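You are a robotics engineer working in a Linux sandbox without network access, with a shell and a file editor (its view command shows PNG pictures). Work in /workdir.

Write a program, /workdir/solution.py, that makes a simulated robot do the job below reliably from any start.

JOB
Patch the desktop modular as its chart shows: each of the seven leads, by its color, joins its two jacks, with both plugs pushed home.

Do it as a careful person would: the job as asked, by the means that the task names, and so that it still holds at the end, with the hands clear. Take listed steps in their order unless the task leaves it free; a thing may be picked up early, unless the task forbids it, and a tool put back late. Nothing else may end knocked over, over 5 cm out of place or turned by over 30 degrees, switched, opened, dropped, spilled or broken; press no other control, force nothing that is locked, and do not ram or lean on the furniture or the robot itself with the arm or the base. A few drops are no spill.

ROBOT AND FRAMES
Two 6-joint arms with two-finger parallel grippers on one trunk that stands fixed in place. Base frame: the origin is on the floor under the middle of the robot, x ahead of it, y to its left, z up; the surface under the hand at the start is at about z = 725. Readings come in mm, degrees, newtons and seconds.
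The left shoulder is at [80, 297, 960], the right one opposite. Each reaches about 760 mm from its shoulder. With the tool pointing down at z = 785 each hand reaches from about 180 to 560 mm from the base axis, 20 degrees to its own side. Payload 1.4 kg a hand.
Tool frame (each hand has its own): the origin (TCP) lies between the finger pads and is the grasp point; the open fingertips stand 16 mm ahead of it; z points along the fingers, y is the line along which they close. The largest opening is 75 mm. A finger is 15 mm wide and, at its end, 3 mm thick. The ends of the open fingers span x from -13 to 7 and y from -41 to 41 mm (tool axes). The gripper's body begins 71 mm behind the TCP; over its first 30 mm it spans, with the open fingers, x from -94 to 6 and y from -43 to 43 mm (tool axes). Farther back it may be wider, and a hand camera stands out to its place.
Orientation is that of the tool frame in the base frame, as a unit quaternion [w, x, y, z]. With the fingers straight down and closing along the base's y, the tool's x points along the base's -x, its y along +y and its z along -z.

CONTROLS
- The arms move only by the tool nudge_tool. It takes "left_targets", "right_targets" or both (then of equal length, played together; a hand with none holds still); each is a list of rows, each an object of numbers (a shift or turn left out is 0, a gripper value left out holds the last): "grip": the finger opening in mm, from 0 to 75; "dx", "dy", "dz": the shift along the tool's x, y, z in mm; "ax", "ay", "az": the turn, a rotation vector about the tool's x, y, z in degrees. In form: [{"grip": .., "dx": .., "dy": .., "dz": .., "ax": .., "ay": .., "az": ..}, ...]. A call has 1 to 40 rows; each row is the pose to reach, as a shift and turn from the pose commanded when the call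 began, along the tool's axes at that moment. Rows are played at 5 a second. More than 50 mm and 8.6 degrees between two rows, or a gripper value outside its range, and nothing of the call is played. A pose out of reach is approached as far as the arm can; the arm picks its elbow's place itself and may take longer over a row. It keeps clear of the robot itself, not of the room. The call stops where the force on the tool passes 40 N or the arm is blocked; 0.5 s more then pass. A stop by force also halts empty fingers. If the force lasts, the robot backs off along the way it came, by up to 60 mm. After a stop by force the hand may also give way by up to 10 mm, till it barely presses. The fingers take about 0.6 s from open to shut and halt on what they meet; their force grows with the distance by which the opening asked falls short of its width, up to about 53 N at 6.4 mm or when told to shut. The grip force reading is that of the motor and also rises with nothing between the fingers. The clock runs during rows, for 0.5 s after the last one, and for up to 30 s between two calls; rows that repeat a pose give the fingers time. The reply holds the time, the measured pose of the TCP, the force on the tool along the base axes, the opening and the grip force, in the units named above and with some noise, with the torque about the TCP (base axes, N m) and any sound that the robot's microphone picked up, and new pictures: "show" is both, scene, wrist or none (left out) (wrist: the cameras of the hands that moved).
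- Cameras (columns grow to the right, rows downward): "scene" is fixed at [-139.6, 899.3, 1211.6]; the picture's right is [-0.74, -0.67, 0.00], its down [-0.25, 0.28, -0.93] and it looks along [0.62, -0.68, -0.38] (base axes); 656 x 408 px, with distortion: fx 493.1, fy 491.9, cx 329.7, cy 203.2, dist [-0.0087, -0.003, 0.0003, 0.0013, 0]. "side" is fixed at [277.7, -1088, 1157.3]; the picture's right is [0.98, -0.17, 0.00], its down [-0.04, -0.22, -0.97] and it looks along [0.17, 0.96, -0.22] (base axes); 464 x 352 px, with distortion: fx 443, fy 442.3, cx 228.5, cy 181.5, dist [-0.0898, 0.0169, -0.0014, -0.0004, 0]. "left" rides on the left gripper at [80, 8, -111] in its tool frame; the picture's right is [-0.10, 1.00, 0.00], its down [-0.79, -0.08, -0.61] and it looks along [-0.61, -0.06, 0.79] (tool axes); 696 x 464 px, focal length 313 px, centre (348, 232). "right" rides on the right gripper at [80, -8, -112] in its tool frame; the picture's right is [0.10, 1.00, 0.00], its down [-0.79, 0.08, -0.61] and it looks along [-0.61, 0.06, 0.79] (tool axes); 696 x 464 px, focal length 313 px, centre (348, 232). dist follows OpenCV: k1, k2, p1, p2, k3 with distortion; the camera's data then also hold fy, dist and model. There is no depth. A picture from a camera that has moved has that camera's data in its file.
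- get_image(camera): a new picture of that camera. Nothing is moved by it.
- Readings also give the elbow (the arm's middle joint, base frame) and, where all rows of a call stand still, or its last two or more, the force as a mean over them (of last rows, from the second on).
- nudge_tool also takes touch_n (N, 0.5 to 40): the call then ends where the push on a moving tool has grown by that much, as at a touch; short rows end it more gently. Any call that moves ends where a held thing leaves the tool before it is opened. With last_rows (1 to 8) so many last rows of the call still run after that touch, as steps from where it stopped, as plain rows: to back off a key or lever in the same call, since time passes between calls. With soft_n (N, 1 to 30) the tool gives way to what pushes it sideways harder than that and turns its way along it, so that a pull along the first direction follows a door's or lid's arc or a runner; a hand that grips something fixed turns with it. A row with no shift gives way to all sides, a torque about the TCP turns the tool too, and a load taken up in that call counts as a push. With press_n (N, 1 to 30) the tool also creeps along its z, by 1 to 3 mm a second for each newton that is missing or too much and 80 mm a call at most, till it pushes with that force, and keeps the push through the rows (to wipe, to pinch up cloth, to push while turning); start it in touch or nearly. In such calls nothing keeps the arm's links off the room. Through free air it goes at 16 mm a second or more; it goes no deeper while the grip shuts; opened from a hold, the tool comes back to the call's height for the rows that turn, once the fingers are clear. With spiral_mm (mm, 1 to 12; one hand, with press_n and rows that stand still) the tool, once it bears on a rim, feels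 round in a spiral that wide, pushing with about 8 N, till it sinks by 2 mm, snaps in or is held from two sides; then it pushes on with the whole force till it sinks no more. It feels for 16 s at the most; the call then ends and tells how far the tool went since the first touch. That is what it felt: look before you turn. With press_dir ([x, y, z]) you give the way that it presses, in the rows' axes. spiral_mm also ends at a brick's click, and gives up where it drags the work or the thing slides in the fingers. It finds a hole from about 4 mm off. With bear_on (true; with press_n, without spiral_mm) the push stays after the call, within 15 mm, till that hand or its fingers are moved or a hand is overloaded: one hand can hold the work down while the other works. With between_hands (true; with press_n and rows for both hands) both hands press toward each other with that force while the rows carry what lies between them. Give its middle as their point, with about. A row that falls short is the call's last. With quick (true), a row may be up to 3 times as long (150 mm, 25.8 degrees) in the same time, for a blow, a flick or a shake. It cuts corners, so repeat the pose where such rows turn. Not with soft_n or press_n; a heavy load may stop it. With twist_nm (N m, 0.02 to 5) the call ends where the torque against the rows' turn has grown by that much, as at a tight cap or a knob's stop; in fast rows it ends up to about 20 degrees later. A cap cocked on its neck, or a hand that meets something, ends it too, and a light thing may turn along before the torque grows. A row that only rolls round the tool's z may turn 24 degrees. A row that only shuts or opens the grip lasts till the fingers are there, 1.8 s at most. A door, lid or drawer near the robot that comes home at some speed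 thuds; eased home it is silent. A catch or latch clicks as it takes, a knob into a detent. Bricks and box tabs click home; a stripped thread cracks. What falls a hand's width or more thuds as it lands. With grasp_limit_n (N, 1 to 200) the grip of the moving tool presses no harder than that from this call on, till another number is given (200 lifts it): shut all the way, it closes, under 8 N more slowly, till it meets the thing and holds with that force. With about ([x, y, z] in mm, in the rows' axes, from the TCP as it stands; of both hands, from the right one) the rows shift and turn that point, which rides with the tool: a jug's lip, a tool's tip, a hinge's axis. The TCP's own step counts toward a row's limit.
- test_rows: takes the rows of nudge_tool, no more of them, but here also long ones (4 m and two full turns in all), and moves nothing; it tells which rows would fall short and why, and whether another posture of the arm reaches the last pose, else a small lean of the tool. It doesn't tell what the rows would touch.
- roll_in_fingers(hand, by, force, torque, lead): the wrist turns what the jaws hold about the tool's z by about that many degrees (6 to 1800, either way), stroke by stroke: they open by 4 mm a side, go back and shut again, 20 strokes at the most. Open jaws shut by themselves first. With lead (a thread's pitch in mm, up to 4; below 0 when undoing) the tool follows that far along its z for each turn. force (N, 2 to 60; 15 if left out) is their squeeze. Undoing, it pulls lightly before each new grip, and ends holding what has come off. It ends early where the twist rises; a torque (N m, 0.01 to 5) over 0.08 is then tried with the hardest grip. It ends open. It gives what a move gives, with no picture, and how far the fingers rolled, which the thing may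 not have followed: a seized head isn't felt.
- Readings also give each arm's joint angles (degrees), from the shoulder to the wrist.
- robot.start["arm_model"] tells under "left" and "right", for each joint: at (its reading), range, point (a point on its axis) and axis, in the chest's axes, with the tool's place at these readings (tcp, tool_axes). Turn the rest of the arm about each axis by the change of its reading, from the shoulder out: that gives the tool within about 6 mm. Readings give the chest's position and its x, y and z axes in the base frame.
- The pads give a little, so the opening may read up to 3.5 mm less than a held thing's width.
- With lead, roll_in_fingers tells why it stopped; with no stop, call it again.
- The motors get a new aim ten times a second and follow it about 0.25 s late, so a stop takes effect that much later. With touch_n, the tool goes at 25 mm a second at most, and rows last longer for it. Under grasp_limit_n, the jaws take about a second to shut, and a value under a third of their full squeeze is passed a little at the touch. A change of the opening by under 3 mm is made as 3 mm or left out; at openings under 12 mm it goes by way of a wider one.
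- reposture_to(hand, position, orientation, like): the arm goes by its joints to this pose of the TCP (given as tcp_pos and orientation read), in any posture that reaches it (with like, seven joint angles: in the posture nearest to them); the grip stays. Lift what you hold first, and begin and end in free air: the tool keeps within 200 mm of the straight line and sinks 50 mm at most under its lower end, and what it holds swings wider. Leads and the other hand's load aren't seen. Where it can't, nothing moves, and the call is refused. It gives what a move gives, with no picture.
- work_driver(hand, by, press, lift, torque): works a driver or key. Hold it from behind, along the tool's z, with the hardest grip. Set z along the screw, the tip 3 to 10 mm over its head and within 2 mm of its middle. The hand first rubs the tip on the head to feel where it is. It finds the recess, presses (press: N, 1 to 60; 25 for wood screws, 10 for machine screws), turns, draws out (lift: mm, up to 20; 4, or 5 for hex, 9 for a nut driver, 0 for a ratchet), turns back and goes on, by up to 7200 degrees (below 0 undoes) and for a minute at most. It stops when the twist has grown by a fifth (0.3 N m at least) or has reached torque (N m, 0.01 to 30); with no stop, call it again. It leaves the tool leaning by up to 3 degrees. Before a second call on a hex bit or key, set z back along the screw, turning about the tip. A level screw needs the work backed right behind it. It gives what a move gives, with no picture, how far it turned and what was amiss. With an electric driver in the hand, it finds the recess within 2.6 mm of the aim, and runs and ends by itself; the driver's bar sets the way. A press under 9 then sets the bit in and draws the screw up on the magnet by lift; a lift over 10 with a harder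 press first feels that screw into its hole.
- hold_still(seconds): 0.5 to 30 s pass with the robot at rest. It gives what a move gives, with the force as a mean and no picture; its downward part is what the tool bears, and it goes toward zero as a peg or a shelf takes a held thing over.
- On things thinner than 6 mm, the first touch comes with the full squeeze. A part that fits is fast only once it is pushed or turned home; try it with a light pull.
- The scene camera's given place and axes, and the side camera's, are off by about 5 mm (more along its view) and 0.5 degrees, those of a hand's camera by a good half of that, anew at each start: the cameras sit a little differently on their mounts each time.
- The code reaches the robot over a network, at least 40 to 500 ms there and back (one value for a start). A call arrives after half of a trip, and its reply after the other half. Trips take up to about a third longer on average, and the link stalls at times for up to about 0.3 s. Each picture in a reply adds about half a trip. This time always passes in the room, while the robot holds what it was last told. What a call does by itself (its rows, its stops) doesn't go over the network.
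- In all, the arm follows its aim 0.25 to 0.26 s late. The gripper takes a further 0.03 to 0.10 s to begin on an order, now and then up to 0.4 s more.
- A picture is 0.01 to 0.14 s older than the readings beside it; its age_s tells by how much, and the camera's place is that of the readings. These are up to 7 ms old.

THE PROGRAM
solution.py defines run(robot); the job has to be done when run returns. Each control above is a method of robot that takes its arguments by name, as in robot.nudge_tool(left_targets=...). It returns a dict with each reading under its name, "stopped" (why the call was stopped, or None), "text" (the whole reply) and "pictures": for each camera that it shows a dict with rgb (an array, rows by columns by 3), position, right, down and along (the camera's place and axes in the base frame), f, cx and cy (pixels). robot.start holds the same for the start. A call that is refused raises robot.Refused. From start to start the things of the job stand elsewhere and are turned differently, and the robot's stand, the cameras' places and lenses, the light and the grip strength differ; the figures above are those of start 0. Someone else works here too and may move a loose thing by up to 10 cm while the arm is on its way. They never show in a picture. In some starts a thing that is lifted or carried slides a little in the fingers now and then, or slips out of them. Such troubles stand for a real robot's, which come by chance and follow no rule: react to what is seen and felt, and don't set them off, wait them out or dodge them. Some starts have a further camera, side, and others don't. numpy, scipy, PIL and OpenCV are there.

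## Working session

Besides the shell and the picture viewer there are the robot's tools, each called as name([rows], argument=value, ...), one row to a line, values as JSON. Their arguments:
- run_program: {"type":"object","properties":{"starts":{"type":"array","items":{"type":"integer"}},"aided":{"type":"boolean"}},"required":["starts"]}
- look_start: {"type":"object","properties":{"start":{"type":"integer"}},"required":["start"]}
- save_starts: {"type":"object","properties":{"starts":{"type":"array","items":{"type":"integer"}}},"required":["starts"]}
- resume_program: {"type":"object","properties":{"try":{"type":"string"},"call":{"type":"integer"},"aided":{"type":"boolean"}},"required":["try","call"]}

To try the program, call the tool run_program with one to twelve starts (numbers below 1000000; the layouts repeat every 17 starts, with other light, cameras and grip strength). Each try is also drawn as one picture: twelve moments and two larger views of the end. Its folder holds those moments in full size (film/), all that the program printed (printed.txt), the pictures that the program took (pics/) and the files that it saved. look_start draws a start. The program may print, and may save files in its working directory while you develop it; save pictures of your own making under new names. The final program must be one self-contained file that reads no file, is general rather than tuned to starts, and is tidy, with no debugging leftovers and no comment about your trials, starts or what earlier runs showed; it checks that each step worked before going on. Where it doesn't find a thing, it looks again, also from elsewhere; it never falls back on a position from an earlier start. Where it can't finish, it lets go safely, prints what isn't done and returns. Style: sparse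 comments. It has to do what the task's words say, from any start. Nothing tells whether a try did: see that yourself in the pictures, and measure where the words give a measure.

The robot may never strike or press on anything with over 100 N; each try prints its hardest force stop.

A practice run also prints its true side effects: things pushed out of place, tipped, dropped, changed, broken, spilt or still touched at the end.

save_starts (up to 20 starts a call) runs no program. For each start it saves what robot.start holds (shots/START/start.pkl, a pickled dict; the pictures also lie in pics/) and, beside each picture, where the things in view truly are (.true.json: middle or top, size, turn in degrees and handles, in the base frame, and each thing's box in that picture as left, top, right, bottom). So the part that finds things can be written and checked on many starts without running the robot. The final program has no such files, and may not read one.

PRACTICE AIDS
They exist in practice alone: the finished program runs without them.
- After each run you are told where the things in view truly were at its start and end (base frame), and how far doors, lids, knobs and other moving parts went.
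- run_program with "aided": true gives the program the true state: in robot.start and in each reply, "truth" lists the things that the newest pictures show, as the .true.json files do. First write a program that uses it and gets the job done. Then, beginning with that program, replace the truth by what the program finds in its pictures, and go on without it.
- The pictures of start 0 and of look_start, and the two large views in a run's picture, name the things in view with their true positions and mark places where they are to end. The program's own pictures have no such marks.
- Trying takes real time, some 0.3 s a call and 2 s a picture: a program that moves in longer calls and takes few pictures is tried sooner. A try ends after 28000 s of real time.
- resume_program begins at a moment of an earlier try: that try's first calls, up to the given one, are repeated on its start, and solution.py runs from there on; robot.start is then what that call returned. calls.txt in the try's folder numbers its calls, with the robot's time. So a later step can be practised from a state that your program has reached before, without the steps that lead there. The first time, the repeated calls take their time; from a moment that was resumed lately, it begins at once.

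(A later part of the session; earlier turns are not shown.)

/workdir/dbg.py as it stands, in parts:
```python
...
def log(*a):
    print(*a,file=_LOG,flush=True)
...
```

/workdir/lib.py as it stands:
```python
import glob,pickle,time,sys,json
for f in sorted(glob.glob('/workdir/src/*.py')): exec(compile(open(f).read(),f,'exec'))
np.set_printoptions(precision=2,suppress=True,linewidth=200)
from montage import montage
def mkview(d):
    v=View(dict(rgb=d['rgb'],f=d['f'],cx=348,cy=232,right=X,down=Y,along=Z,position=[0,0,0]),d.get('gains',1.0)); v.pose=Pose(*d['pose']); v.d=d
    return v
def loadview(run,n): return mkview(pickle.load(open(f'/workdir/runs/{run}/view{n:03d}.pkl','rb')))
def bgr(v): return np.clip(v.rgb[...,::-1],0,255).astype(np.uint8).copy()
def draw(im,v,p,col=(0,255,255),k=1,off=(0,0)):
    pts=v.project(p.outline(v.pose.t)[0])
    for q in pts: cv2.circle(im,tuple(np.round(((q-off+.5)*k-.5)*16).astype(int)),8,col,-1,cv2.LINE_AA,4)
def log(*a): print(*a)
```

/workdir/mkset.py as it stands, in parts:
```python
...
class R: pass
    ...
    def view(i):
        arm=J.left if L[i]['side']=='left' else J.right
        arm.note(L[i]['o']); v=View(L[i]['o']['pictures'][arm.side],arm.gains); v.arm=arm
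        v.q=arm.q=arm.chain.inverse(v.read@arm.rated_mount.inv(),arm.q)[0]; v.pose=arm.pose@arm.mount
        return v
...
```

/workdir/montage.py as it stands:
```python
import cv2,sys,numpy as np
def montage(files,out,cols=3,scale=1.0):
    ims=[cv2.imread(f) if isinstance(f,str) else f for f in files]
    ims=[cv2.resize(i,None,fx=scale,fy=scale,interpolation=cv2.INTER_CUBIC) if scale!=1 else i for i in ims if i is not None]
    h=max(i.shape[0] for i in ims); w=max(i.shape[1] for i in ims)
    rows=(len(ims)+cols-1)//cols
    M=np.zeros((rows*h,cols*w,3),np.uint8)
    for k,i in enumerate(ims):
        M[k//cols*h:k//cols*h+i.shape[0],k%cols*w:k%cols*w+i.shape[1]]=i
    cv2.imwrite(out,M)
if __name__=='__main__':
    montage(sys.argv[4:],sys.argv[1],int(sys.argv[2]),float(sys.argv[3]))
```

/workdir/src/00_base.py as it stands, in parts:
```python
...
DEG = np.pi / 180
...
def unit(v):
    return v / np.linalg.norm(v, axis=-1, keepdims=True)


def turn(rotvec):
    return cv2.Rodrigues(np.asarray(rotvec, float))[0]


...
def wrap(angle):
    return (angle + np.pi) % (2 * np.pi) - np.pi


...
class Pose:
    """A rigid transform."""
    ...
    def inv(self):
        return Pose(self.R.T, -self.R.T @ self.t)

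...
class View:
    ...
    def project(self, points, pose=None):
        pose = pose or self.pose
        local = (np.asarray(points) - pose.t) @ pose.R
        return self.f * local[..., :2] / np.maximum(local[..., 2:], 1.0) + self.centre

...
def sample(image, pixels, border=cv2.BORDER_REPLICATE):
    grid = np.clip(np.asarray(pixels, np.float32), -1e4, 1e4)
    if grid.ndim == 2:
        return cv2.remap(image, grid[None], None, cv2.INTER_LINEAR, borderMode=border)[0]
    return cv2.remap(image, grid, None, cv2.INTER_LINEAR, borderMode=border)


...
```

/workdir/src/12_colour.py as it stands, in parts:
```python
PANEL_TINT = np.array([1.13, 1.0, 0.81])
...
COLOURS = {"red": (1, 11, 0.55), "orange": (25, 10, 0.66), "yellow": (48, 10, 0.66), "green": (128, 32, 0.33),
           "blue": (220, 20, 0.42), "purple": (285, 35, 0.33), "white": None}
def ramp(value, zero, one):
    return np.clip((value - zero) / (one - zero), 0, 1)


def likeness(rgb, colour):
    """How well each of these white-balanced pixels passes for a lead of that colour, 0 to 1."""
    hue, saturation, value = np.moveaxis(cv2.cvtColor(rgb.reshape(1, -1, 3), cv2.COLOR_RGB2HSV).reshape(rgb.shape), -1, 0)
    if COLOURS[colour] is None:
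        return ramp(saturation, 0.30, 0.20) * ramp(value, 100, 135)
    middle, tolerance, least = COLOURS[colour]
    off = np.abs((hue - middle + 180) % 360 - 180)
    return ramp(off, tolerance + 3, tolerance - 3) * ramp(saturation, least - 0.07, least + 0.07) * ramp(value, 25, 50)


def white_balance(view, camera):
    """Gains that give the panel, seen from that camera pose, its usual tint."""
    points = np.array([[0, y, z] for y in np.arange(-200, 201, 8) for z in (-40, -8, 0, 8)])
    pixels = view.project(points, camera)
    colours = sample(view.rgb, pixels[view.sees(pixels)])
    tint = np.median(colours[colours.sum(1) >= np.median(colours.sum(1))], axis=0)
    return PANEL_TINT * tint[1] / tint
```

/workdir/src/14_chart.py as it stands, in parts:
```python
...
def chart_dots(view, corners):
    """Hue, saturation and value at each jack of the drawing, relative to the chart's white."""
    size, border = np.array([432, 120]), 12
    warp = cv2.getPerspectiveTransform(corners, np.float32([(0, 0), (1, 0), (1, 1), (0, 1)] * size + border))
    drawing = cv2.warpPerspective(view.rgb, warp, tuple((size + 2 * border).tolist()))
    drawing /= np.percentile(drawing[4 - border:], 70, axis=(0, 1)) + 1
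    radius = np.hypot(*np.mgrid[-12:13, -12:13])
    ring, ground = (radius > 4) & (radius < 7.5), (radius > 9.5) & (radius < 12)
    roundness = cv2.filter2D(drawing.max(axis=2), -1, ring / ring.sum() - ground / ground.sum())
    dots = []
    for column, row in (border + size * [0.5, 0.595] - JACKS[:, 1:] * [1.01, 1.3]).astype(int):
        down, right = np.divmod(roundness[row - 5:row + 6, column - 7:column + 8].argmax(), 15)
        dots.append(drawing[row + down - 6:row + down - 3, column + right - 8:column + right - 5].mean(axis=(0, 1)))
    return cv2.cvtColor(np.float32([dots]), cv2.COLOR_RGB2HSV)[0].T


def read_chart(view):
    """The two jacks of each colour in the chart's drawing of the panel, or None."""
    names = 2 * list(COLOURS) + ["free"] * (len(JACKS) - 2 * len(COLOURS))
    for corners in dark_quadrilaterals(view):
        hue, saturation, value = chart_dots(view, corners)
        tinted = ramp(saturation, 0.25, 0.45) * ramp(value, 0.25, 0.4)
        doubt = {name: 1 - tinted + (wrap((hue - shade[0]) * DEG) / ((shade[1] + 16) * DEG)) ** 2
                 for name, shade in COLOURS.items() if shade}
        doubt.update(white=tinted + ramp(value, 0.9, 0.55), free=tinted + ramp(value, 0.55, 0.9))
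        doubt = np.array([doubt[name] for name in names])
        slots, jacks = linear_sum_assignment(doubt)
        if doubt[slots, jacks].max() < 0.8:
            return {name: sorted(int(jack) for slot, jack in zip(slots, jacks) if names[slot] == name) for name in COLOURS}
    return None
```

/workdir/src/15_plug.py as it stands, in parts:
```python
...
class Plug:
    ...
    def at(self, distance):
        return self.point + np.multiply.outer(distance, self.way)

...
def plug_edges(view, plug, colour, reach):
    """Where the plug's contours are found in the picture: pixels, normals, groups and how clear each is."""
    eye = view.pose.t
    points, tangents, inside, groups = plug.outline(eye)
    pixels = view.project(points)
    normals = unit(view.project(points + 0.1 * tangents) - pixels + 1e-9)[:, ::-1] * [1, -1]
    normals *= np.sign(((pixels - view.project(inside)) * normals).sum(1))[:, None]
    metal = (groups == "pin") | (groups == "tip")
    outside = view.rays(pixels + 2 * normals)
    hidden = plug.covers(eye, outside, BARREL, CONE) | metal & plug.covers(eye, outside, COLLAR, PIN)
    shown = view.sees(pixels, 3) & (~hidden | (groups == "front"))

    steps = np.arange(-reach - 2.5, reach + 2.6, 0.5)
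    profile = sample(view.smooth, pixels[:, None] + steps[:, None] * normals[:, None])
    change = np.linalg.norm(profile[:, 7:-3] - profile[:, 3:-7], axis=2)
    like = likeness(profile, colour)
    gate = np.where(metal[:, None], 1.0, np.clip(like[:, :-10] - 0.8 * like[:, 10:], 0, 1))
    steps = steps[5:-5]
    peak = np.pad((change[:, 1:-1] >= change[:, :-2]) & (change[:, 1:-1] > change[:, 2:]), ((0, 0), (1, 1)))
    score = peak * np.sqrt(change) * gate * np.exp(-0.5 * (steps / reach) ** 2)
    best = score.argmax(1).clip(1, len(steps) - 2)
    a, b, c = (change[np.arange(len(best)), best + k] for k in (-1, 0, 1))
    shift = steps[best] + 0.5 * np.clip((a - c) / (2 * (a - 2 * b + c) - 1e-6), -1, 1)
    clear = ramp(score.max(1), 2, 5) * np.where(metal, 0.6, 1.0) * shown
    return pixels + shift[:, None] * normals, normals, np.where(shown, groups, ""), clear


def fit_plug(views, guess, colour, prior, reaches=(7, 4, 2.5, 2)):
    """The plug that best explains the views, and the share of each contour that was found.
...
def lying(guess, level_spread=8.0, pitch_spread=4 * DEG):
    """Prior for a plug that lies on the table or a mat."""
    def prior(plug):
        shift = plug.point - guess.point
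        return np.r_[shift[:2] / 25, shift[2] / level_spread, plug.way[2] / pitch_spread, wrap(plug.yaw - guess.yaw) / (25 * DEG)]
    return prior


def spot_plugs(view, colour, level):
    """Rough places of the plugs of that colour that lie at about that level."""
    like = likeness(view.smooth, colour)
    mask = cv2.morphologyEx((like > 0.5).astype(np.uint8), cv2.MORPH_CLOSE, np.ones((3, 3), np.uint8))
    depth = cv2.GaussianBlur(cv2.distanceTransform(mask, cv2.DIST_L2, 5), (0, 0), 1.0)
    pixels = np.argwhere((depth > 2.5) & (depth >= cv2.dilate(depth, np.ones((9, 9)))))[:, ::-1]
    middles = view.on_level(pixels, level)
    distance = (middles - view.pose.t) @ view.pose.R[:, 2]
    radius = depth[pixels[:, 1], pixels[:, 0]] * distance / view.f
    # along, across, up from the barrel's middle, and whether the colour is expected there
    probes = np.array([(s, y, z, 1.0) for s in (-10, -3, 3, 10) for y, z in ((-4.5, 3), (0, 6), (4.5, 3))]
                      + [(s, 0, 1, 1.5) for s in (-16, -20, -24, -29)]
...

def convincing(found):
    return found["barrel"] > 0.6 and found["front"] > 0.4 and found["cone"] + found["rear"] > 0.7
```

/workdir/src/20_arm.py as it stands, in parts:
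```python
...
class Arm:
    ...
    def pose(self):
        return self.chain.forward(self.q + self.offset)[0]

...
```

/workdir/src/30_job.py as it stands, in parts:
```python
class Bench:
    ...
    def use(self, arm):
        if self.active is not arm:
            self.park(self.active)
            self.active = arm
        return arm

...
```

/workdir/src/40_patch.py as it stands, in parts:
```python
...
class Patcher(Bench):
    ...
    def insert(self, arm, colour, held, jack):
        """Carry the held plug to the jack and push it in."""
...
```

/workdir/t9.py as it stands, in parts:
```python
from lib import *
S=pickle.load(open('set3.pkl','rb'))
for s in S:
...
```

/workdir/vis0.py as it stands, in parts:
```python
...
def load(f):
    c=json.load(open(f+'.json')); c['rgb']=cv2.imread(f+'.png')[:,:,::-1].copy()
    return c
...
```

```bash
cd /workdir; for s in 0 4; do python3 - $s <<'E'
import sys,re
L=open(f'/workdir/runs/010_start{sys.argv[1]}/log.txt').read().split('\n')
idx=[i for i,l in enumerate(L) if l.startswith('grasped')]
for k in (0,5):
    i=idx[k]; j=max(n for n in range(i) if L[n].startswith('   creep 2.5'))
    for l in L[j+1:i+11]:
        if l.startswith(('   push','  F',' GAP','gras','  relax')): print(re.sub(' +',' ',l)[:62].split('] [ -')[0])
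        if l.startswith('relaxed'): break
    print()
E
done | head -75; python3 - <<'E'
import pickle
d=pickle.load(open('/workdir/shots/0/start.pkl','rb')); print(list(d.keys()))
E
```

```text
 push 3.0 [-1.84 0.17 -2.34] [-6.8 -0.3 1.3]
 push 6.0 [3.53 1.04 1.47] [-4.7 -0.9 -1. ]
 push 6.0 [7.88 0.95 1.74] [-7.3 -0.5 0. ]
 push 6.0 [9.09 1.07 1.52] [-9.8 -2.4 1.4]
 push 6.0 [9.46 1.03 1.38] [-10.9 -0.2 3.4]
 push 9.0 [14.32 0.75 2.09] [-7.6 -0.4 0.1]
 push 9.0 [16.02 0.67 1.98] [-12.4 -1.4 0.5]
 push 9.0 [16.2 0.71 1.9 ] [-13.9 -1.1 2.1]
 push 12.0 [17.4 1.03 2.24] [-14.1 -1.1 1.4]
 push 12.0 [17.66 1.06 2.06] [-14.7 -1.5 2.6]
 push 15.0 [17.98 0.97 2.74] [-13.6 -1.5 -0.1]
 push 18.0 [18.63 1.2 3.13] [-15.6 -1. 0.8]
 relaxed [15.73 -0.61 1.31] [ 0.9 -0.4 1.7]
 GAP 23 orange 2 [-11.29 -0.33 -0.3 ] b1.0 c0.8 p0.2 f0.8 r1.0
grasped 12.6 [-0.95 1.83 -0.67]
 F 3 [-0.68 1.61 -1.56] [-12. -0.8 6.8] [-0.23 1.14 -2.29 -0.1
 F 6 [ 0.4 1.41 -1.05] [-16.2 0.3 5.9] [-0.37 0.89 -2.59 -2.23
 F 9 [ 0.85 1.86 -0.77] [-17.1 -0.5 6.1] [-0.33 0.73 -3.36 -3.
 F 12 [ 1.73 1.68 -0.17] [-19.6 -0.4 5.7] [-0.49 0.5 -3.8 -5.5
 F 15 [6.09 1.75 0.38] [-13. -0.6 1.7] [-0.42 -0.14 -3.64 -7.4
 F 18 [9.79 1.8 0.88] [-13.7 -1.3 0.8] [-0.62 -0.22 -4.23 -9.4
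 F 21 [12.73 2.01 1.35] [-19.6 -1.2 2.6

 push 3.0 [3.7 0.73 2.37] [-6.1 0.5 0.8]
 push 3.0 [7.89 0.58 2.26] [-5.4 0.8 0.3]
 push 3.0 [9.34 0.82 2.24] [-9.2 0.4 2.6]
 push 3.0 [9.62 0.88 2.2 ] [-9.5 -0.5 2.4]
 push 6.0 [10.13 1.12 2.5 ] [-10.1 0.4 1.8]
 push 9.0 [11.27 1.47 2.9 ] [-13.1 0.5 1.7]
 push 12.0 [11.89 1.5 3.13] [-13.8 -0.3 1.7]
 push 15.0 [17.62 1.84 3.69] [-12.6 -0.7 -1.2]
 push 15.0 [17.89 1.94 2.83] [-17.5 0.2 0.8]
 push 18.0 [18.41 1.89 3.42] [-16.4 0. 1.8]
 relaxed [15.58 0.48 1.72] [-2.1 0.4 2.3]
 GAP 41 orange 4 [-13.08 0.17 -0.52] b1.0 c1.0 p0.3 f0.8 r1.0 
grasped 12.6 [-0.12 1.98 -0.83]
 F 3 [ 1.19 2.56 -1.18] [-10.8 1.2 4.5] [-0.53 1.25 -1.8 -0.96
 F 6 [ 1.73 2.8 -0.7 ] [-10.8 1.6 3.9] [-0.78 1.13 -2.61 -2.24
 F 9 [ 2.56 3. -0.22] [-12.1 0.6 3.2] [-0.9 0.94 -3.15 -3.74 -
 F 12 [ 3.67 3.09 -0.12] [-15.3 0.8 2.8] [-1.16 0.62 -3.56 -5.
 F 15 [4.13 3.54 0.16] [-17.1 0.1 4.1] [-1.37 0.44 -4.42 -6.43
 F 18 [5.04 3.64 0.54] [-19.1 0.3 4.3] [-1.52 0.2 -4.87 -8.01 
 F 21 [11.49 3.67 1.36] [-14.1 -0.4 -0.3] [-1.48 -0.68 -4.25 -

 push 3.0 [ 1.11 0.11 -0.2 ] [-7.4 0.8 2.9]
 push 6.0 [7.14 0.69 2.07] [-5.3 0.7 -1.4]
 push 6.0 [10.3 1.16 1.91] [-8.2 0.2 1. ]
 push 6.0 [11.52 0.92 1.58] [-9.9 1.3 2.9]
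 push 6.0 [11.78 0.93 1.54] [-12.4 0.3 3.3]
 push 9.0 [15.53 0.83 1.98] [-9.9 0.7 -0.3]
 push 9.0 [17.38 0.73 1.95] [-12.4 1. 2.8]
 push 9.0 [17.69 0.94 1.41] [-11.1 -0.6 1.9]
 push 12.0 [18.43 0.88 1.54] [-13.8 0.9 1.4]
 push 15.0 [19.52 1.53 2.04] [-14.8 0.2 1.5]
 push 18.0 [20.07 0.67 2.35] [-16.5 0.1 0. ]
 relaxed [17.5 1.12 0.57] [-1.6 0. 2.2]
 GAP 23 orange 2 [-12.3 -0.16 -0.25] b1.0 c0.8 p0.2 f1.0 r0.9 
grasped 12.5 [-0.01 0.63 0.66]
 F 3 [ 0.52 -0.04 0.27] [-12.9 0.7 6.5] [-0. 1.49 -2.26 -0.51 
 F 6 [1.62 0.11 0.97] [-14.7 1.4 7. ] [ 0.04 1.29 -2.71 -2.37 
 F 9 [2.41 0.25 1.07] [-16.1 0.7 7.5] [ 0.08 1.05 -3.39 -3.95 
 F 12 [ 3.04 -0.02 1.46] [-18.6 0.2 6.9] [ 0.04 0.78 -4.14 -5.
 F 15 [ 7.36 -0.41 2.35] [-13.8 0.2 1.5] [-0.03 0.27 -3.83 -7.
 F 18 [13.59 -0.4 2.54] [-13.1 -0.1 0.7] [-0.03 -0.35 -4.12 -8
 F 21 [14.6 -0.56 2.74] [-24.7 1.3 7.6] [ 0.06 0.07 -5.89 -10.

 push 3.0 [7.5 0.53 1.55] [-5.2 1.2 0.1]
 push 3.0 [9.81 0.57 1.12] [-7.9 1.4 1.5]
 push 3.0 [10.15 0.63 1.19] [-9.7 1.3 2.7]
 push 6.0 [10.97 0.66 1.49] [-10.3 1.2 2. ]
 push 9.0 [11.89 0.7 1.98] [-10.4 1.2 1. ]
 push 12.0 [17.05 0.82 2.81] [-8.9 -0.2 -2.8]
 push 12.0 [18.72 0.98 2.21] [-13.5 1.2 -0.8]
 push 12.0 [19.08 0.95 2.18] [-15.1 1.4 0.6]
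 push 15.0 [19.77 1.03 2.88] [-14.4 1.6 1.8]
['stopped', 'text', 'clock', 'left_tcp_pos', 'left_orientation', 'left_contact_force', 'left_moment', 'left_gripper_width', 'left_gripper_force', 'left_joint angles', 'left_elbow', 'right_tcp_pos', 'right_orientation', 'right_contact_force', 'right_moment', 'right_gripper_width', 'right_gripper_force', 'right_joint angles', 'right_elbow', 'chest position', 'chest axes', 'pictures', 'arm_model']
```

```bash
cd /workdir; cat > t11.py <<'E'
from lib import *
ims=[bgr(loadview('010_start0',n))[::-1,::-1] for n in (23,25,32)]
ims=[cv2.resize(i[200:400,200:500],None,fx=1.5,fy=1.5,interpolation=cv2.INTER_CUBIC) for i in ims]
montage(ims,'v/a.png',3)
E
python3 t11.py
```

```text
(no output)
```

View /workdir/v/a.png

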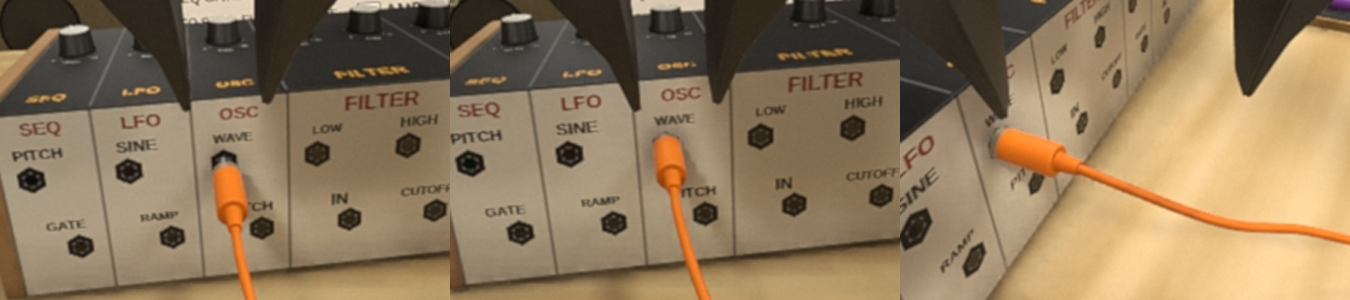

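```bash
cd /workdir; cat > st1.py <<'E'
import sys,re,glob,numpy as np
np.set_printoptions(precision=1,suppress=True,linewidth=200)
def vec(l): return [np.array(x.split(),float) for x in re.findall(r'\[([-0-9. e+]+)\]',l)]
rows=[]
for f in sorted(glob.glob(f'/workdir/runs/{sys.argv[1]}_start*/log.txt')):
    cur=None;out=[]
    for l in open(f):
        if l.startswith('PATCH'): out.append('| '+' '.join(l.split()[2:4]))
        if l.startswith('  local'): cur=[]
        if l.startswith(('   creep','   push')) and cur is not None: cur.append(vec(l)[0])
        if l.startswith('  relaxed') and cur:
            c=np.array(cur); ok=vec(l)[0][0]>8
            k=np.argmax(c[:,0]>-2.2) if (c[:,0]>-2.2).any() else len(c)-1
            inn=c[(c[:,0]>5)&(c[:,0]<11)]
            rows.append((ok,*c[k][1:],*(inn[:,1:].mean(0) if len(inn) else (np.nan,np.nan))))
            out.append('ok' if ok else f'miss{c[-1]}'); cur=None
    print(f[-16:-8],' '.join(out))
r=np.array(rows); ok=r[:,0]>0
print(len(r),ok.sum(),'at contact ok',r[ok,1:3].mean(0),r[ok,1:3].std(0),'miss',r[~ok,1:3].mean(0),r[~ok,1:3].std(0),'inside',np.nanmean(r[:,3:],0),np.nanstd(r[:,3:],0))
E
python3 st1.py 009; grep -h -B1 'TROUBLE the' runs/009_start*/log.txt | grep hover | cut -c1-120; cat > t11.py <<'E'
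from lib import *
import re
ims=[]
for s in (0,2,3):
    L=open(f'runs/009_start{s}/log.txt').read().split('\n')
    ns=[int(L[i-1].split()[1]) for i,l in enumerate(L) if l.startswith('TROUBLE the') and 'hover' in L[i-1]][:2]
    for n in ns: ims.append(bgr(loadview(f'009_start{s}',n))[40:260,200:500][::-1,::-1]); print(s,n)
montage(ims,'v/a.png',3,1.5)
E
python3 t11.py
```

```text
9_start0 | orange 14 ok | orange 9 miss[-2.4 -1.7 -3.8] ok | purple 5 miss[-1.7  0.2 -1.7] ok | purple 16 | purple 16 miss[-0.   1.7 -0.8] miss[0.6 0.8 0. ] miss[1.7 0.6 1.1] miss[ 0.2  0.1 -2.1] ok | green 12 miss[0.4 0.  0.1] ok | green 2 miss[-0.  -0.1 -2. ] ok | white 6 | white 6 | white 6
_start16 | purple 5 ok | purple 16 miss[-3.  -1.6 -1.4] ok | green 12 ok | green 2 ok | yellow 13 ok | yellow 1
9_start2 | purple 5 ok | purple 16 miss[-3.  -1.4 -1.2] ok | orange 9 ok | orange 14 ok | white 6 ok | white 17 | white 17 | white 17 | white 17
9_start3 | orange 14 ok | orange 9 miss[ 0.3 -1.3 -0.4] miss[-0.7 -0.7 -2.2] ok | purple 5 miss[ 0.5  0.9 -0.7] ok | purple 16 ok | green 12 ok | green 2 ok | yellow 13 miss[-0.8  0.2  0.1] miss[-0.5  0.9 -0. ] ok | yellow 1 ok | red 0 ok | red 11 ok | blue 3 ok | blue 15 ok | white 6 | white 6 | white 6 | white 6
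43 28 at contact ok [-0.1  0.4] [0.8 0.9] miss [-0.3 -1.1] [0.8 1.1] inside [0.1 0.7] [0.9 0.8]
 hover 39 purple [-121.21 -252.86  -32.98] yaw -52.8 pitch -0.2 b0.6 c1.0 p0.8 f0.7 r0.5 t0.7
 hover 66 white [-122.82 -285.59  -32.85] yaw 1.4 pitch -0.0 b0.5 c0.5 p1.0 f0.8 r0.3 t0.8
 hover 69 white [-121.97 -284.96  -32.93] yaw 1.4 pitch -0.3 b0.5 c0.4 p0.9 f0.7 r0.1 t1.0
 hover 72 white [-117.79 -284.81  -35.23] yaw 1.5 pitch 0.2 b0.5 c0.5 p0.8 f0.8 r0.1 t0.9
 hover 51 white [-125.57 -257.27  -36.51] yaw -45.6 pitch 0.1 b1.0 c0.2 p0.5 f1.0 r0.2 t0.8
 hover 54 white [ -85.71 -238.57  -12.05] yaw -46.4 pitch -0.0 b0.0 c0.0 p0.0 f0.0 r0.0 t0.2
 hover 56 white [-125.53 -257.55  -36.1 ] yaw -45.9 pitch 0.3 b0.9 c0.0 p0.7 f1.0 r0.1 t0.9
 hover 95 white [ -96.75 -250.9   -35.62] yaw 3.2 pitch 0.2 b0.9 c0.0 p1.0 f1.0 r0.1 t0.8
 hover 97 white [ -98.54 -252.19  -35.14] yaw 2.8 pitch 0.2 b0.9 c0.5 p1.0 f1.0 r0.1 t0.8
 hover 99 white [ -97.82 -252.52  -35.73] yaw 2.7 pitch 0.1 b0.8 c0.3 p0.8 f1.0 r0.1 t0.8
 hover 102 white [ -94.81 -252.86  -37.83] yaw 2.7 pitch 0.3 b0.7 c0.3 p0.8 f1.0 r0.0 t0.8
0 39
0 66
2 51
2 54
3 95
3 97
```

View /workdir/v/a.png

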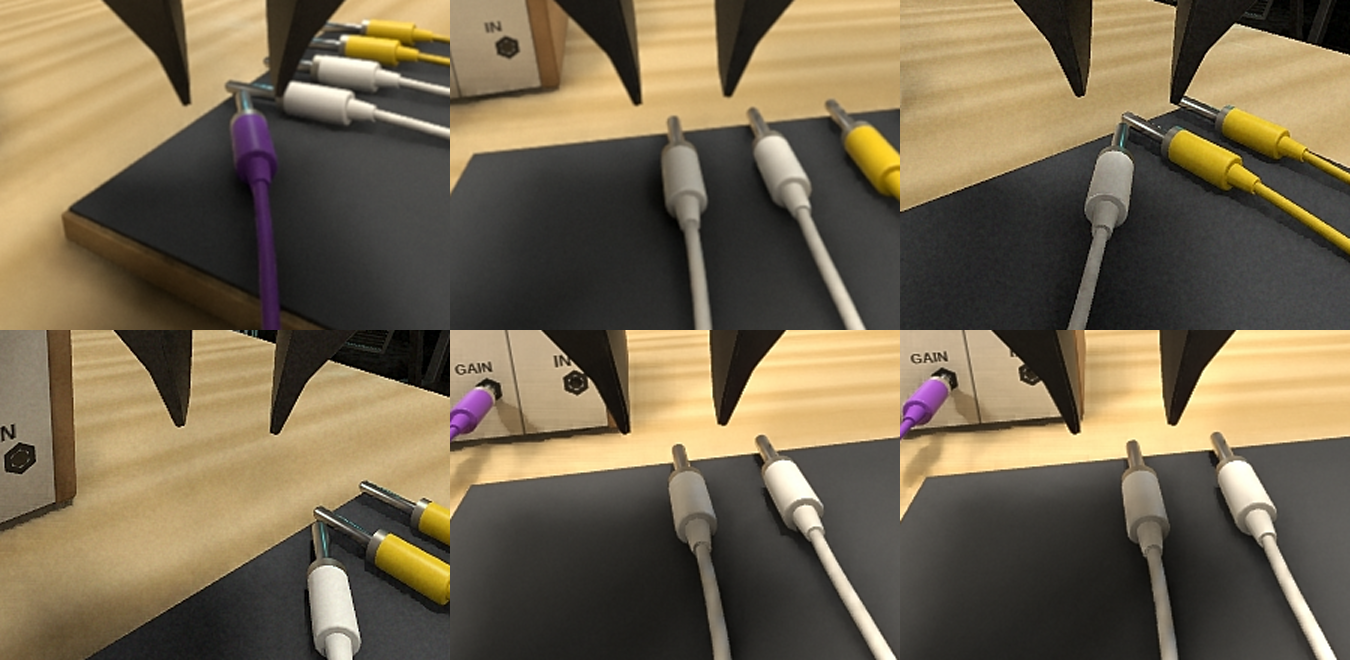

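```bash
cd /workdir; grep -E 'cand (9|10|17) |^\{' runs/009_start16/log.txt | cut -c1-110 | sed 's/  */ /g' | head -30;  cat > t11.py <<'E'
from lib import *
ims=[]
for n in (9,10,17): 
    v=loadview('009_start16',n); ims.append(bgr(v)[:300][::-1,::-1]); print(v.d['gains'])
    if n==10: ims.append(np.dstack([likeness(v.smooth,c) for c in ('white','yellow','orange')])[:300][::-1,::-1].__mul__(255).astype(np.uint8))
montage(ims,'v/a.png',2,1.0)
E
python3 t11.py
```

```text
 cand 9 red [-137.63 424.83 -35.08] 1 b1.0 c0.9 p1.0 f1.0 r0.9 t0.9
 cand 9 red [-134.51 387.91 -34.28] 0 b1.0 c0.9 p0.6 f1.0 r0.9 t0.9
 cand 9 orange [-112.53 169.61 -38.23] 3 b0.4 c0.9 p0.3 f0.7 r0.6 t0.6
 cand 9 orange [-164.16 156.76 -48.76] -178 b0.0 c0.5 p0.5 f0.0 r0.4 t0.4
 cand 9 green [-121.26 276.29 -41.6 ] 0 b1.0 c0.8 p0.5 f1.0 r0.9 t0.9
 cand 9 green [-116.78 238.64 -43.83] 1 b1.0 c0.8 p0.4 f0.9 r0.8 t0.6
 cand 9 blue [-128.72 351.33 -40.22] 0 b1.0 c0.8 p0.4 f1.0 r0.8 t0.7
 cand 9 blue [-124.81 313.61 -41.61] -1 b1.0 c0.8 p0.4 f1.0 r0.7 t0.9
 cand 9 white [ 28.74 581.02 -42.72] -4 b0.5 c0.0 p0.1 f0.2 r0.6 t0.1
 cand 9 white [-32.87 562.97 -39.46] -151 b0.3 c0.0 p0.0 f0.4 r0.1 t0.0
 cand 9 white [111.71 656.8 -40.46] 28 b0.5 c0.0 p0.3 f0.1 r0.3 t0.4
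 cand 9 white [ 36.45 595.81 -41.52] -133 b0.5 c0.4 p0.8 f0.0 r0.5 t0.8
 cand 9 white [169.1 499.74 -42.24] -141 b0.4 c0.0 p0.0 f0.1 r0.6 t0.0
 cand 9 white [230.34 523.24 -39.61] -99 b0.2 c0.0 p0.5 f0.7 r0.0 t0.2
 cand 9 white [122.09 127.67 -40.68] -39 b0.5 c0.4 p0.1 f0.7 r0.6 t0.4
 cand 10 red [-131.31 387.69 -36.33] 1 b1.0 c0.9 p0.6 f1.0 r0.9 t0.7
 cand 10 green [-119.56 277.65 -38.56] 0 b1.0 c0.9 p0.6 f0.9 r0.8 t1.0
 cand 10 green [-115.46 240.94 -39.63] 0 b1.0 c0.9 p1.0 f1.0 r0.8 t1.0
 cand 10 blue [-126.49 352.55 -39.13] 0 b1.0 c0.9 p0.3 f1.0 r0.7 t0.9
 cand 10 blue [-123.69 314.09 -37.11] 0 b1.0 c0.9 p0.4 f1.0 r0.9 t0.9
 cand 10 white [-132.41 -131.47 -39.86] -105 b0.0 c0.0 p0.0 f0.0 r0.0 t0.0
 cand 10 white [-213.23 88.09 -40. ] 90 b0.0 c0.0 p0.0 f0.0 r0.0 t0.0
 cand 10 white [-204.93 148.63 -35.73] 173 b0.5 c0.5 p0.0 f0.0 r0.0 t0.0
 cand 10 white [ -22.03 -180.38 -38.49] 76 b0.1 c0.0 p0.8 f0.0 r0.0 t0.4
 cand 10 white [-140.68 -112.85 -40.11] -113 b0.0 c0.0 p0.2 f0.0 r0.0 t0.0
 cand 10 white [ 23.62 -282.76 -39.53] -66 b1.0 c0.0 p0.0 f0.3 r0.4 t0.0
 cand 10 white [-143.01 -49.22 -40.09] -111 b0.0 c0.0 p0.0 f0.0 r0.0 t0.0
 cand 10 white [-141.66 -99.02 -40.06] -112 b0.0 c0.0 p0.0 f0.0 r0.0 t0.0
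 cand 10 white [-140.16 -76.49 -40.03] -115 b0.0 c0.0 p0.0 f0.0 r0.0 t0.0
 cand 10 white [-152.24 155.42 -24.41] 2 b1.0 c0.0 p0.2 f0.0 r0.4 t0.3
[0.91 1.   1.05]
[0.91 1.   1.05]
[0.95 1.   1.04]
```

View /workdir/v/a.png

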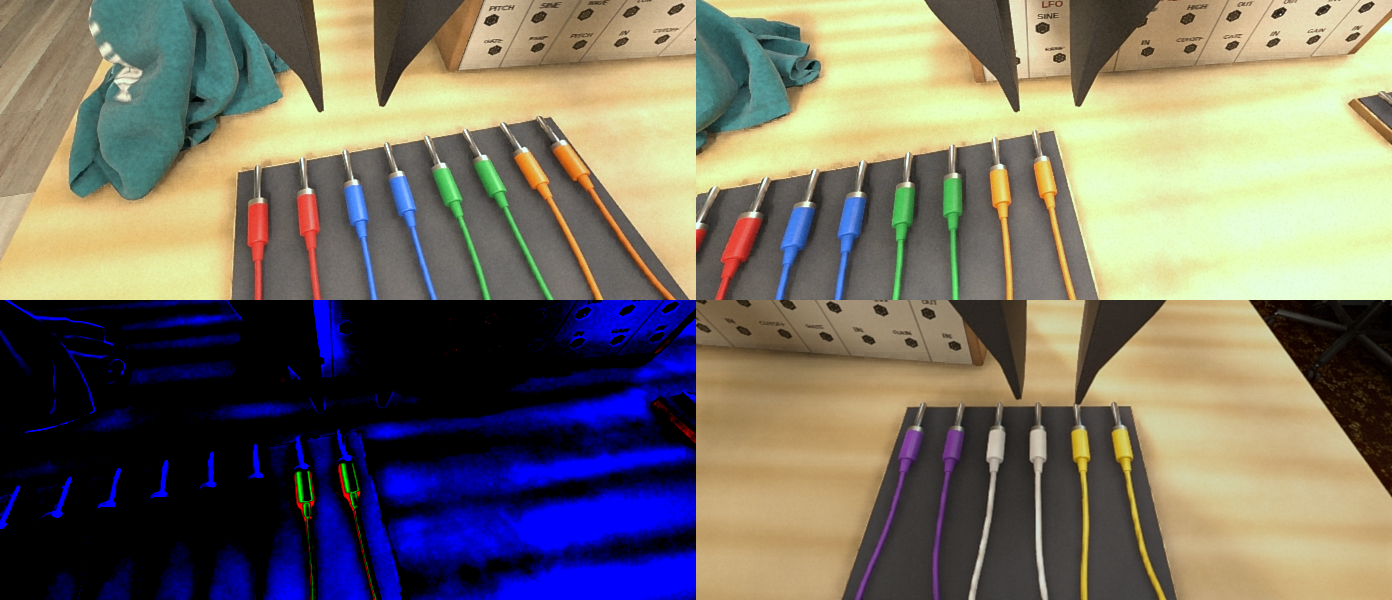

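```bash
cd /workdir; cat > t12.py <<'E'
from lib import *
import matplotlib; matplotlib.use('Agg'); import matplotlib.pyplot as plt
S=pickle.load(open('set3.pkl','rb'))
fig,ax=plt.subplots(1,3,figsize=(15,5))
D={c:[] for c in COLOURS}
for s in S:
  for d in S[s]['views']:
    if d['tag'] not in('top','hover'): continue
    v=mkview(dict(d,rgb=d['rgb'].astype(np.float32)))
    top=v.rgb.max((0,1))
    for c in COLOURS:
        for g in spot_plugs(v,c,744):
            p,q=fit_plug([v],g,c,lying(g))
            if q['barrel']>.5 and q['front']>.4 and q['pin']+q['tip']>.8:
                T=[t for t in S[s]['truth'] if np.linalg.norm(np.array(t[1][:2])-p.at(-5)[:2])<30]
                name=min(T,key=lambda t:np.linalg.norm(np.array(t[1][:2])-p.at(-5)[:2]))[0] if T and c not in('white','purple') else c
                px=v.project(p.at(np.linspace(-24,-7,6))[:,None]+np.cross(p.way,Z)*np.linspace(-5,5,7)[:,None]+Z*2).reshape(-1,2)
                D[name].append((s,sample(v.smooth,px)))
for c in D:
    a=np.concatenate([x[1] for x in D[c]]); h=cv2.cvtColor(a[None],cv2.COLOR_RGB2HSV)[0]; col='gray' if c=='white' else c
    H=(h[:,0]+40)%360-40
    if c in('red','orange','yellow'): ax[0].scatter(h[:,2],H,s=1,c=col); ax[2].scatter(a[:,1],H,s=1,c=col)
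    ax[1].scatter(h[:,2],h[:,1],s=1,c=col)
    print(c,len(D[c]),np.percentile(H,[1,10,50,90,99]),np.percentile(h[:,1],[1,10,50,90,99]),np.percentile(h[:,2],[1,10,50,90,99]))
ax[0].set_ylim(-15,70); ax[2].set_ylim(-15,70); plt.tight_layout(); plt.savefig('v/a.png',dpi=80)
E
python3 t12.py
```

```text
Traceback (most recent call last):
  File "/workdir/t12.py", line 2, in <module>
    import matplotlib; matplotlib.use('Agg'); import matplotlib.pyplot as plt
    ^^^^^^^^^^^^^^^^^
ModuleNotFoundError: No module named 'matplotlib'
```

View /workdir/v/a.png

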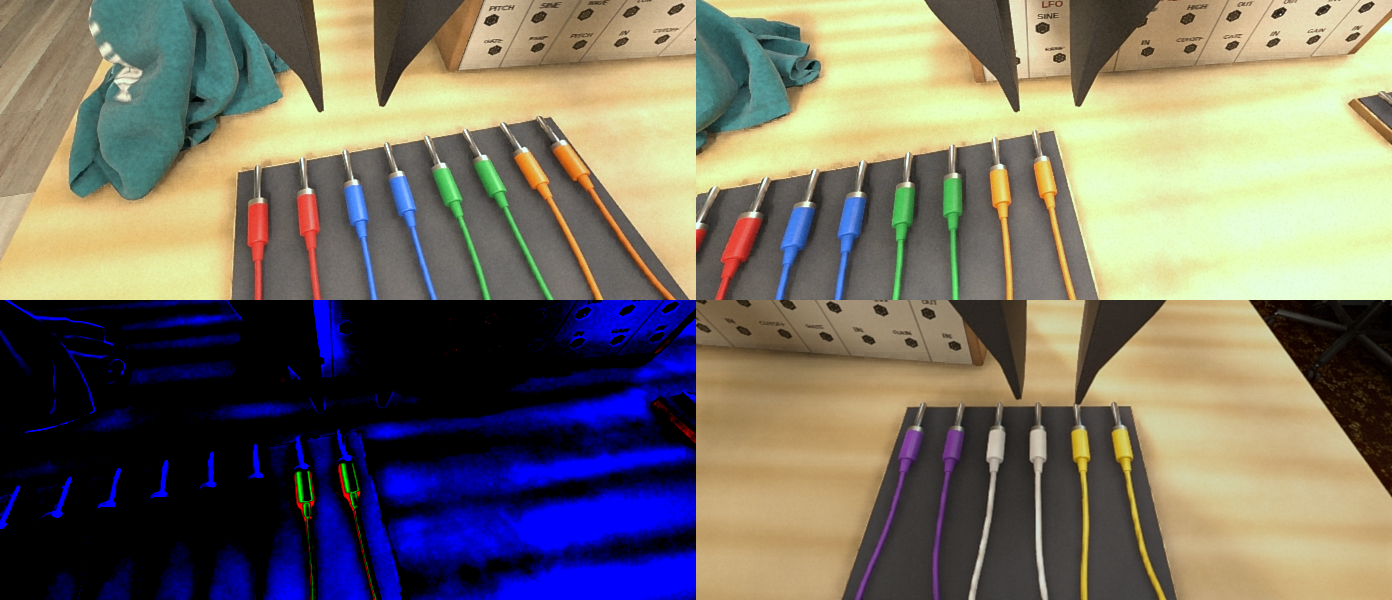

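```bash
cd /workdir; python3 - <<'E'
s=open('t12.py').read()
s=s.replace("import matplotlib; matplotlib.use('Agg'); import matplotlib.pyplot as plt\n","").replace("fig,ax=plt.subplots(1,3,figsize=(15,5))\n","")
s=s[:s.index('for c in D:')]+'''for c in D:
    a=np.concatenate([x[1] for x in D[c]]); h=cv2.cvtColor(a[None],cv2.COLOR_RGB2HSV)[0]
    H=(h[:,0]+40)%360-40
    print(c,len(D[c]),np.percentile(H,[2,50,98]).round(),np.percentile(h[:,1],[2,50,98]),np.percentile(h[:,2],[2,50,98]).round())
    if c in('red','orange','yellow'):
        for s in S:
            b=[x[1] for x in D[c] if x[0]==s]
            if b: b=np.concatenate(b); h=cv2.cvtColor(b[None],cv2.COLOR_RGB2HSV)[0]; print('   ',s,np.median(b,0).round().astype(int),round(float(np.median((h[:,0]+40)%360-40))),round(float(np.median(h[:,1])),2),end=';')
        print()
v=loadview('009_start16',10); raw=v.d['rgb']; print(raw[60:130:10,348+2:348+48:3,0]); print(raw[100,690-320:690-290])
'''
open('t12.py','w').write(s[:s.index("v=loadview")])
E
python3 t12.py | sed 's/  */ /g'; python3 - <<'E'
import sys; sys.path.insert(0,'/workdir')
from lib import *
v=loadview('009_start16',10); raw=v.d['rgb'][:300][::-1,::-1]
print(raw[185,293:317:2].T); print(raw[250,500:690:16].T)
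E
```

```text
red 40 [2. 4. 5.] [0.64 0.78 0.84] [111. 164. 239.]
 0 [169 45 38] 3 0.78; 1 [164 41 34] 3 0.8; 2 [140 36 31] 3 0.78; 3 [221 58 45] 4 0.8; 4 [156 40 33] 3 0.79; 5 [145 38 32] 3 0.79; 7 [158 41 34] 3 0.78; 8 [162 47 38] 4 0.77; 11 [181 52 41] 4 0.78; 16 [231 77 62] 5 0.73;
orange 36 [23. 25. 35.] [0.61 0.85 0.9 ] [151. 219. 255.]
 0 [198 98 27] 25 0.86; 1 [225 114 32] 25 0.86; 2 [198 101 33] 25 0.82; 3 [251 149 41] 31 0.84; 4 [184 90 25] 25 0.86; 5 [182 96 31] 25 0.83; 7 [216 111 29] 27 0.85; 8 [215 111 37] 25 0.82; 11 [227 117 34] 27 0.85; 16 [232 147 43] 34 0.81;
yellow 53 [45. 49. 56.] [0.54 0.81 0.93] [147. 227. 260.]
 0 [214 181 32] 49 0.84; 1 [236 201 36] 49 0.83; 2 [206 172 35] 48 0.84; 3 [233 194 30] 48 0.86; 4 [257 216 54] 48 0.79; 5 [237 210 64] 50 0.73; 7 [240 209 60] 49 0.76; 8 [226 189 35] 49 0.83; 11 [233 205 58] 49 0.75; 16 [218 192 58] 50 0.74;
green 55 [122. 127. 131.] [0.44 0.6 0.66] [ 79. 137. 231.]
blue 45 [218. 220. 222.] [0.58 0.7 0.76] [106. 158. 264.]
purple 55 [270. 278. 287.] [0.47 0.58 0.65] [ 66. 117. 183.]
white 39 [ 25. 39. 138.] [0.03 0.09 0.23] [123. 193. 255.]
[[104 248 255 255 253 255 250 255 250 251 145 105]
 [ 69 157 163 188 194 208 214 221 183 159  84  85]
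 [ 55  84  41  59  69  92 112 120  65  52  49  77]]
[[255 253 255 255 254 255 255 250 255 255 255 255]
 [255 255 254 253 253 255 255 251 255 253 255 255]
 [187 184 184 189 181 178 178 169 181 170 176 178]]
```

```bash
cd /workdir; python3 - <<'E'
s=open('src/12_colour.py').read()
a=s.index('def likeness'); b=s.index('def white_balance')
s=s[:a]+'''def hsv(rgb):
    return np.moveaxis(cv2.cvtColor(np.float32(rgb).reshape(1, -1, 3), cv2.COLOR_RGB2HSV).reshape(rgb.shape), -1, 0)


def likeness(rgb, colour, light):
    """How well each pixel passes for a lead of that colour, 0 to 1. White must be as bright as light."""
    hue, saturation, value = hsv(rgb)
    if COLOURS[colour] is None:
        return ramp(saturation, 0.30, 0.20) * ramp(value, 0.75 * light, light)
    middle, tolerance, least = COLOURS[colour]
    # Where red is overexposed, the warm colours look yellower and paler.
    glare = ramp(rgb[..., 0], 235, 248)
    off = np.abs((hue - middle - 0.7 * tolerance * glare + 180) % 360 - 180) - 0.7 * tolerance * glare * (colour != "red")
    return ramp(off, tolerance + 3, tolerance - 3) * ramp(saturation + 0.08 * glare, least - 0.07, least + 0.07) * ramp(value, 25, 50)


def hue_doubts(hue):
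    """How far the hue is from that of each colour, in tolerances."""
    return {name: np.abs(wrap((hue - shade[0]) * DEG)) / ((shade[1] + 16) * DEG) for name, shade in COLOURS.items() if shade}


'''+s[b:]
s=s.replace('''    return PANEL_TINT * tint[1] / tint''','''    return PANEL_TINT / PANEL_TINT[0] * tint[0] / tint''').replace("its usual tint.","its usual tint. Red is left as it is.")
s=s.replace('''    off = np.abs((hue - middle - 0.7 * tolerance * glare + 180) % 360 - 180) - 0.7 * tolerance * glare * (colour != "red")
''','''    drift = glare * (7 if colour in ("orange", "yellow") else 0)
    off = np.abs((hue - middle - drift + 180) % 360 - 180) - drift
''')
open('src/12_colour.py','w').write(s)
s=open('src/14_chart.py').read()
s=s.replace('''        doubt = {name: 1 - tinted + (wrap((hue - shade[0]) * DEG) / ((shade[1] + 16) * DEG)) ** 2
                 for name, shade in COLOURS.items() if shade}
''','''        doubt = {name: 1 - tinted + off ** 2 for name, off in hue_doubts(hue).items()}
''').replace("cv2.cvtColor(np.float32([dots]), cv2.COLOR_RGB2HSV)[0].T","hsv(np.array(dots))")
open('src/14_chart.py','w').write(s)
s=open('src/15_plug.py').read()
s=s.replace('''    like = likeness(profile, colour)
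    gate = np.where(metal[:, None], 1.0, np.clip(like[:, :-10] - 0.8 * like[:, 10:], 0, 1))
''','''    inner, outer = profile[:, :-10], profile[:, 10:]
    gate = likeness(inner, colour, 70) - 0.8 * likeness(outer, colour, 0.95 * inner.max(axis=2) + 1)
    gate = np.where(metal[:, None], 1.0, gate.clip(0))
''')
s=s.replace('''    like = likeness(view.smooth, colour)
''','''    ground = cv2.morphologyEx(view.smooth.max(axis=2), cv2.MORPH_OPEN, np.ones((45, 45), np.uint8))
    like = likeness(view.smooth, colour, np.clip(2.1 * ground, 70, 170))
''')
s=s[:s.index('def convincing')]+'''def convincing(found):
    return found["barrel"] > 0.6 and sum(found.values()) - found["barrel"] > 2.4


def has_colour(view, plug, colour):
    """Whether the shaded parts of the plug, which glare has not changed, are nearest to that colour."""
    if COLOURS[colour] is None:
        return True
    side = unit(np.cross(plug.way, view.pose.t - plug.point))
    points = plug.at(np.arange(-32, -6, 1.5))[:, None] + np.outer(np.linspace(-6, 6, 13), side)
    colours = sample(view.smooth, view.project(points.reshape(-1, 3)))
    colours = colours[likeness(colours, colour, 0) > 0.5]
    if len(colours) < 20:
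        return False
    doubts = hue_doubts(hsv(np.median(colours[np.argsort(colours[:, 1])[:len(colours) // 3]], axis=0))[0])
    return min(doubts, key=doubts.get) == colour
'''
open('src/15_plug.py','w').write(s)
s=open('lib.py').read()
s=s.replace("d.get('gains',1.0))","np.array(d.get('gains',[1.,1,1]))/d.get('gains',[1.])[0])")
open('lib.py','w').write(s)
E
cat > t13.py <<'E'
from lib import *
import re
def Q(q): return ' '.join(f'{k[0]}{x:.1f}' for k,x in q.items())
def vec(l): return [np.array(x.split(),float) for x in re.findall(r'\[([-0-9. e+]+)\]',l)]
E=[]
for s in (0,2,3,16):
    run=f'009_start{s}'; L=open(f'runs/{run}/log.txt').read().split('\n')
    c=[l for l in L if l.startswith('calibrated')][-1]; P=Pose(turn(Z*float(c.split(']')[1].split()[0])*DEG),vec(c)[0]); table=P.t[2]-55
    for n in (9,10,17) if s==16 else (10,):
        v=loadview(run,n); t=time.time(); out={}
        for c in COLOURS:
            for g in spot_plugs(v,c,table+15):
                x,y,_=P.inv()(g.point)
                if x>-15: continue
                p,q=fit_plug([v],g,c,lying(g))
                if convincing(q): out.setdefault(c,[]).append((round(P.inv()(p.point)[1]),has_colour(v,p,c)))
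        print(s,n,out,round(time.time()-t,1))
    for l in L:
        if l.startswith(' hover'):
            n,c=int(l.split()[1]),l.split()[2]; v=loadview(run,n); ref=vec(l)[0]; best=None
            for g in spot_plugs(v,c,table+15):
                p,q=fit_plug([v],g,c,lying(g,8,3*DEG)); d=P.inv()(p.point)-ref
                if best is None or np.linalg.norm(d)<np.linalg.norm(best[0]): best=(d,q,p)
            if best is None: print(s,n,c,'none'); continue
            E.append(np.r_[best[0],ref[2]])
            if not convincing(best[1]) or not has_colour(v,best[2],c) or c=='white' or np.abs(best[0]).max()>3: print(s,n,c,best[0],ref[2],Q(best[1]),has_colour(v,best[2],c))
E=np.array(E); E=E[np.abs(E[:,:3]).max(1)<8]; print(len(E),E.mean(0),E.std(0),(E[:,2]+E[:,3]).std())
E
python3 t13.py | sed "s/'//g; s/, True//g"
```

```text
0 10 {red: [(361), (395)], orange: [(139), (175)], green: [(212), (249)], blue: [(287), (325)]} 0.4
0 39 purple [  6.28 -13.2   -6.54] -32.98 b1.0 c0.5 p0.8 f0.7 r0.6 t0.4 True
0 41 purple [-14.5   32.19  -5.86] -32.61 b0.4 c0.0 p0.2 f0.0 r0.5 t0.0 True
0 66 white [-46.72   7.15   0.58] -32.85 b0.4 c0.0 p0.2 f0.2 r0.3 t0.0 True
0 69 white [-51.18   7.87   3.76] -32.93 b0.5 c0.0 p0.2 f0.2 r0.4 t0.0 True
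0 72 white [-51.44   7.74   4.32] -35.23 b0.5 c0.0 p0.2 f0.1 r0.4 t0.0 True
2 10 {red: [(445)], orange: [(246), (210)], green: [(285), (323)], blue: [(365), (404)]} 0.4
2 38 orange [-47.26  -2.61   1.07] -35.51 b0.3 c0.0 p0.2 f0.0 r0.5 t0.0 True
2 44 white [-46.8    6.89   0.38] -36.15 b0.5 c0.0 p0.2 f0.2 r0.5 t0.0 True
2 51 white [-31.61  36.58  -0.05] -36.51 b0.5 c0.0 p0.1 f0.1 r0.5 t0.0 True
2 54 white [-36.15 -23.64 -26.34] -12.05 b1.0 c0.7 p0.8 f0.8 r0.5 t0.6 True
2 56 white [-30.99  36.48  -0.14] -36.1 b0.5 c0.0 p0.2 f0.1 r0.5 t0.0 True
3 10 {red: [(399), (365)], orange: [(178), (141)], green: [(252), (216)], blue: [(329), (290)]} 0.5
3 45 green [-1.46 36.88  0.35] -34.29 b1.0 c1.0 p0.9 f1.0 r0.7 t0.4 True
3 51 green [-29.47 -36.25  -0.14] -33.55 b0.5 c0.0 p0.2 f0.1 r0.5 t0.0 True
3 57 yellow [  0.96 -36.64   0.11] -33.99 b1.0 c0.8 p1.0 f1.0 r0.8 t0.9 True
3 77 red [-35.33 -25.29  -3.25] -30.52 b0.3 c0.5 p0.0 f0.2 r0.4 t0.0 True
3 83 blue [-1.4  37.07  0.69] -33.27 b1.0 c1.0 p0.8 f1.0 r0.9 t0.8 True
3 89 blue [-25.3  -33.67  -3.69] -32.44 b0.4 c0.5 p0.0 f0.2 r0.2 t0.0 True
3 95 white [-0.43  0.06  0.24] -35.62 b1.0 c1.0 p1.0 f1.0 r0.7 t0.8 True
3 97 white [ -0.35 -36.73   0.67] -35.14 b1.0 c1.0 p0.9 f1.0 r0.8 t0.9 True
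3 99 white [ -0.52 -36.83   0.91] -35.73 b1.0 c1.0 p0.9 f1.0 r0.8 t0.8 True
3 102 white [-4.28  0.24  2.78] -37.83 b1.0 c1.0 p0.8 f0.8 r0.9 t0.9 True
16 9 {red: [(420), (383)], green: [(271), (234)], blue: [(346), (309)]} 0.4
16 10 {red: [(383)], orange: [(198), (162)], green: [(273), (236)], blue: [(348), (309)]} 0.6
16 17 {yellow: [(-337)], purple: [(-188), (-227)], white: [(-301), (-265)]} 0.4
16 25 purple [-44.82  34.06   4.59] -36.17 b0.2 c0.2 p0.0 f0.4 r0.6 t0.0 True
16 38 green [-29.59 -39.75  -0.34] -36.5 b0.5 c0.0 p0.2 f0.0 r0.5 t0.0 True
20 [ -0.54   0.03   0.35 -35.25] [0.97 0.47 0.66 1.49] 1.44606573659877
```

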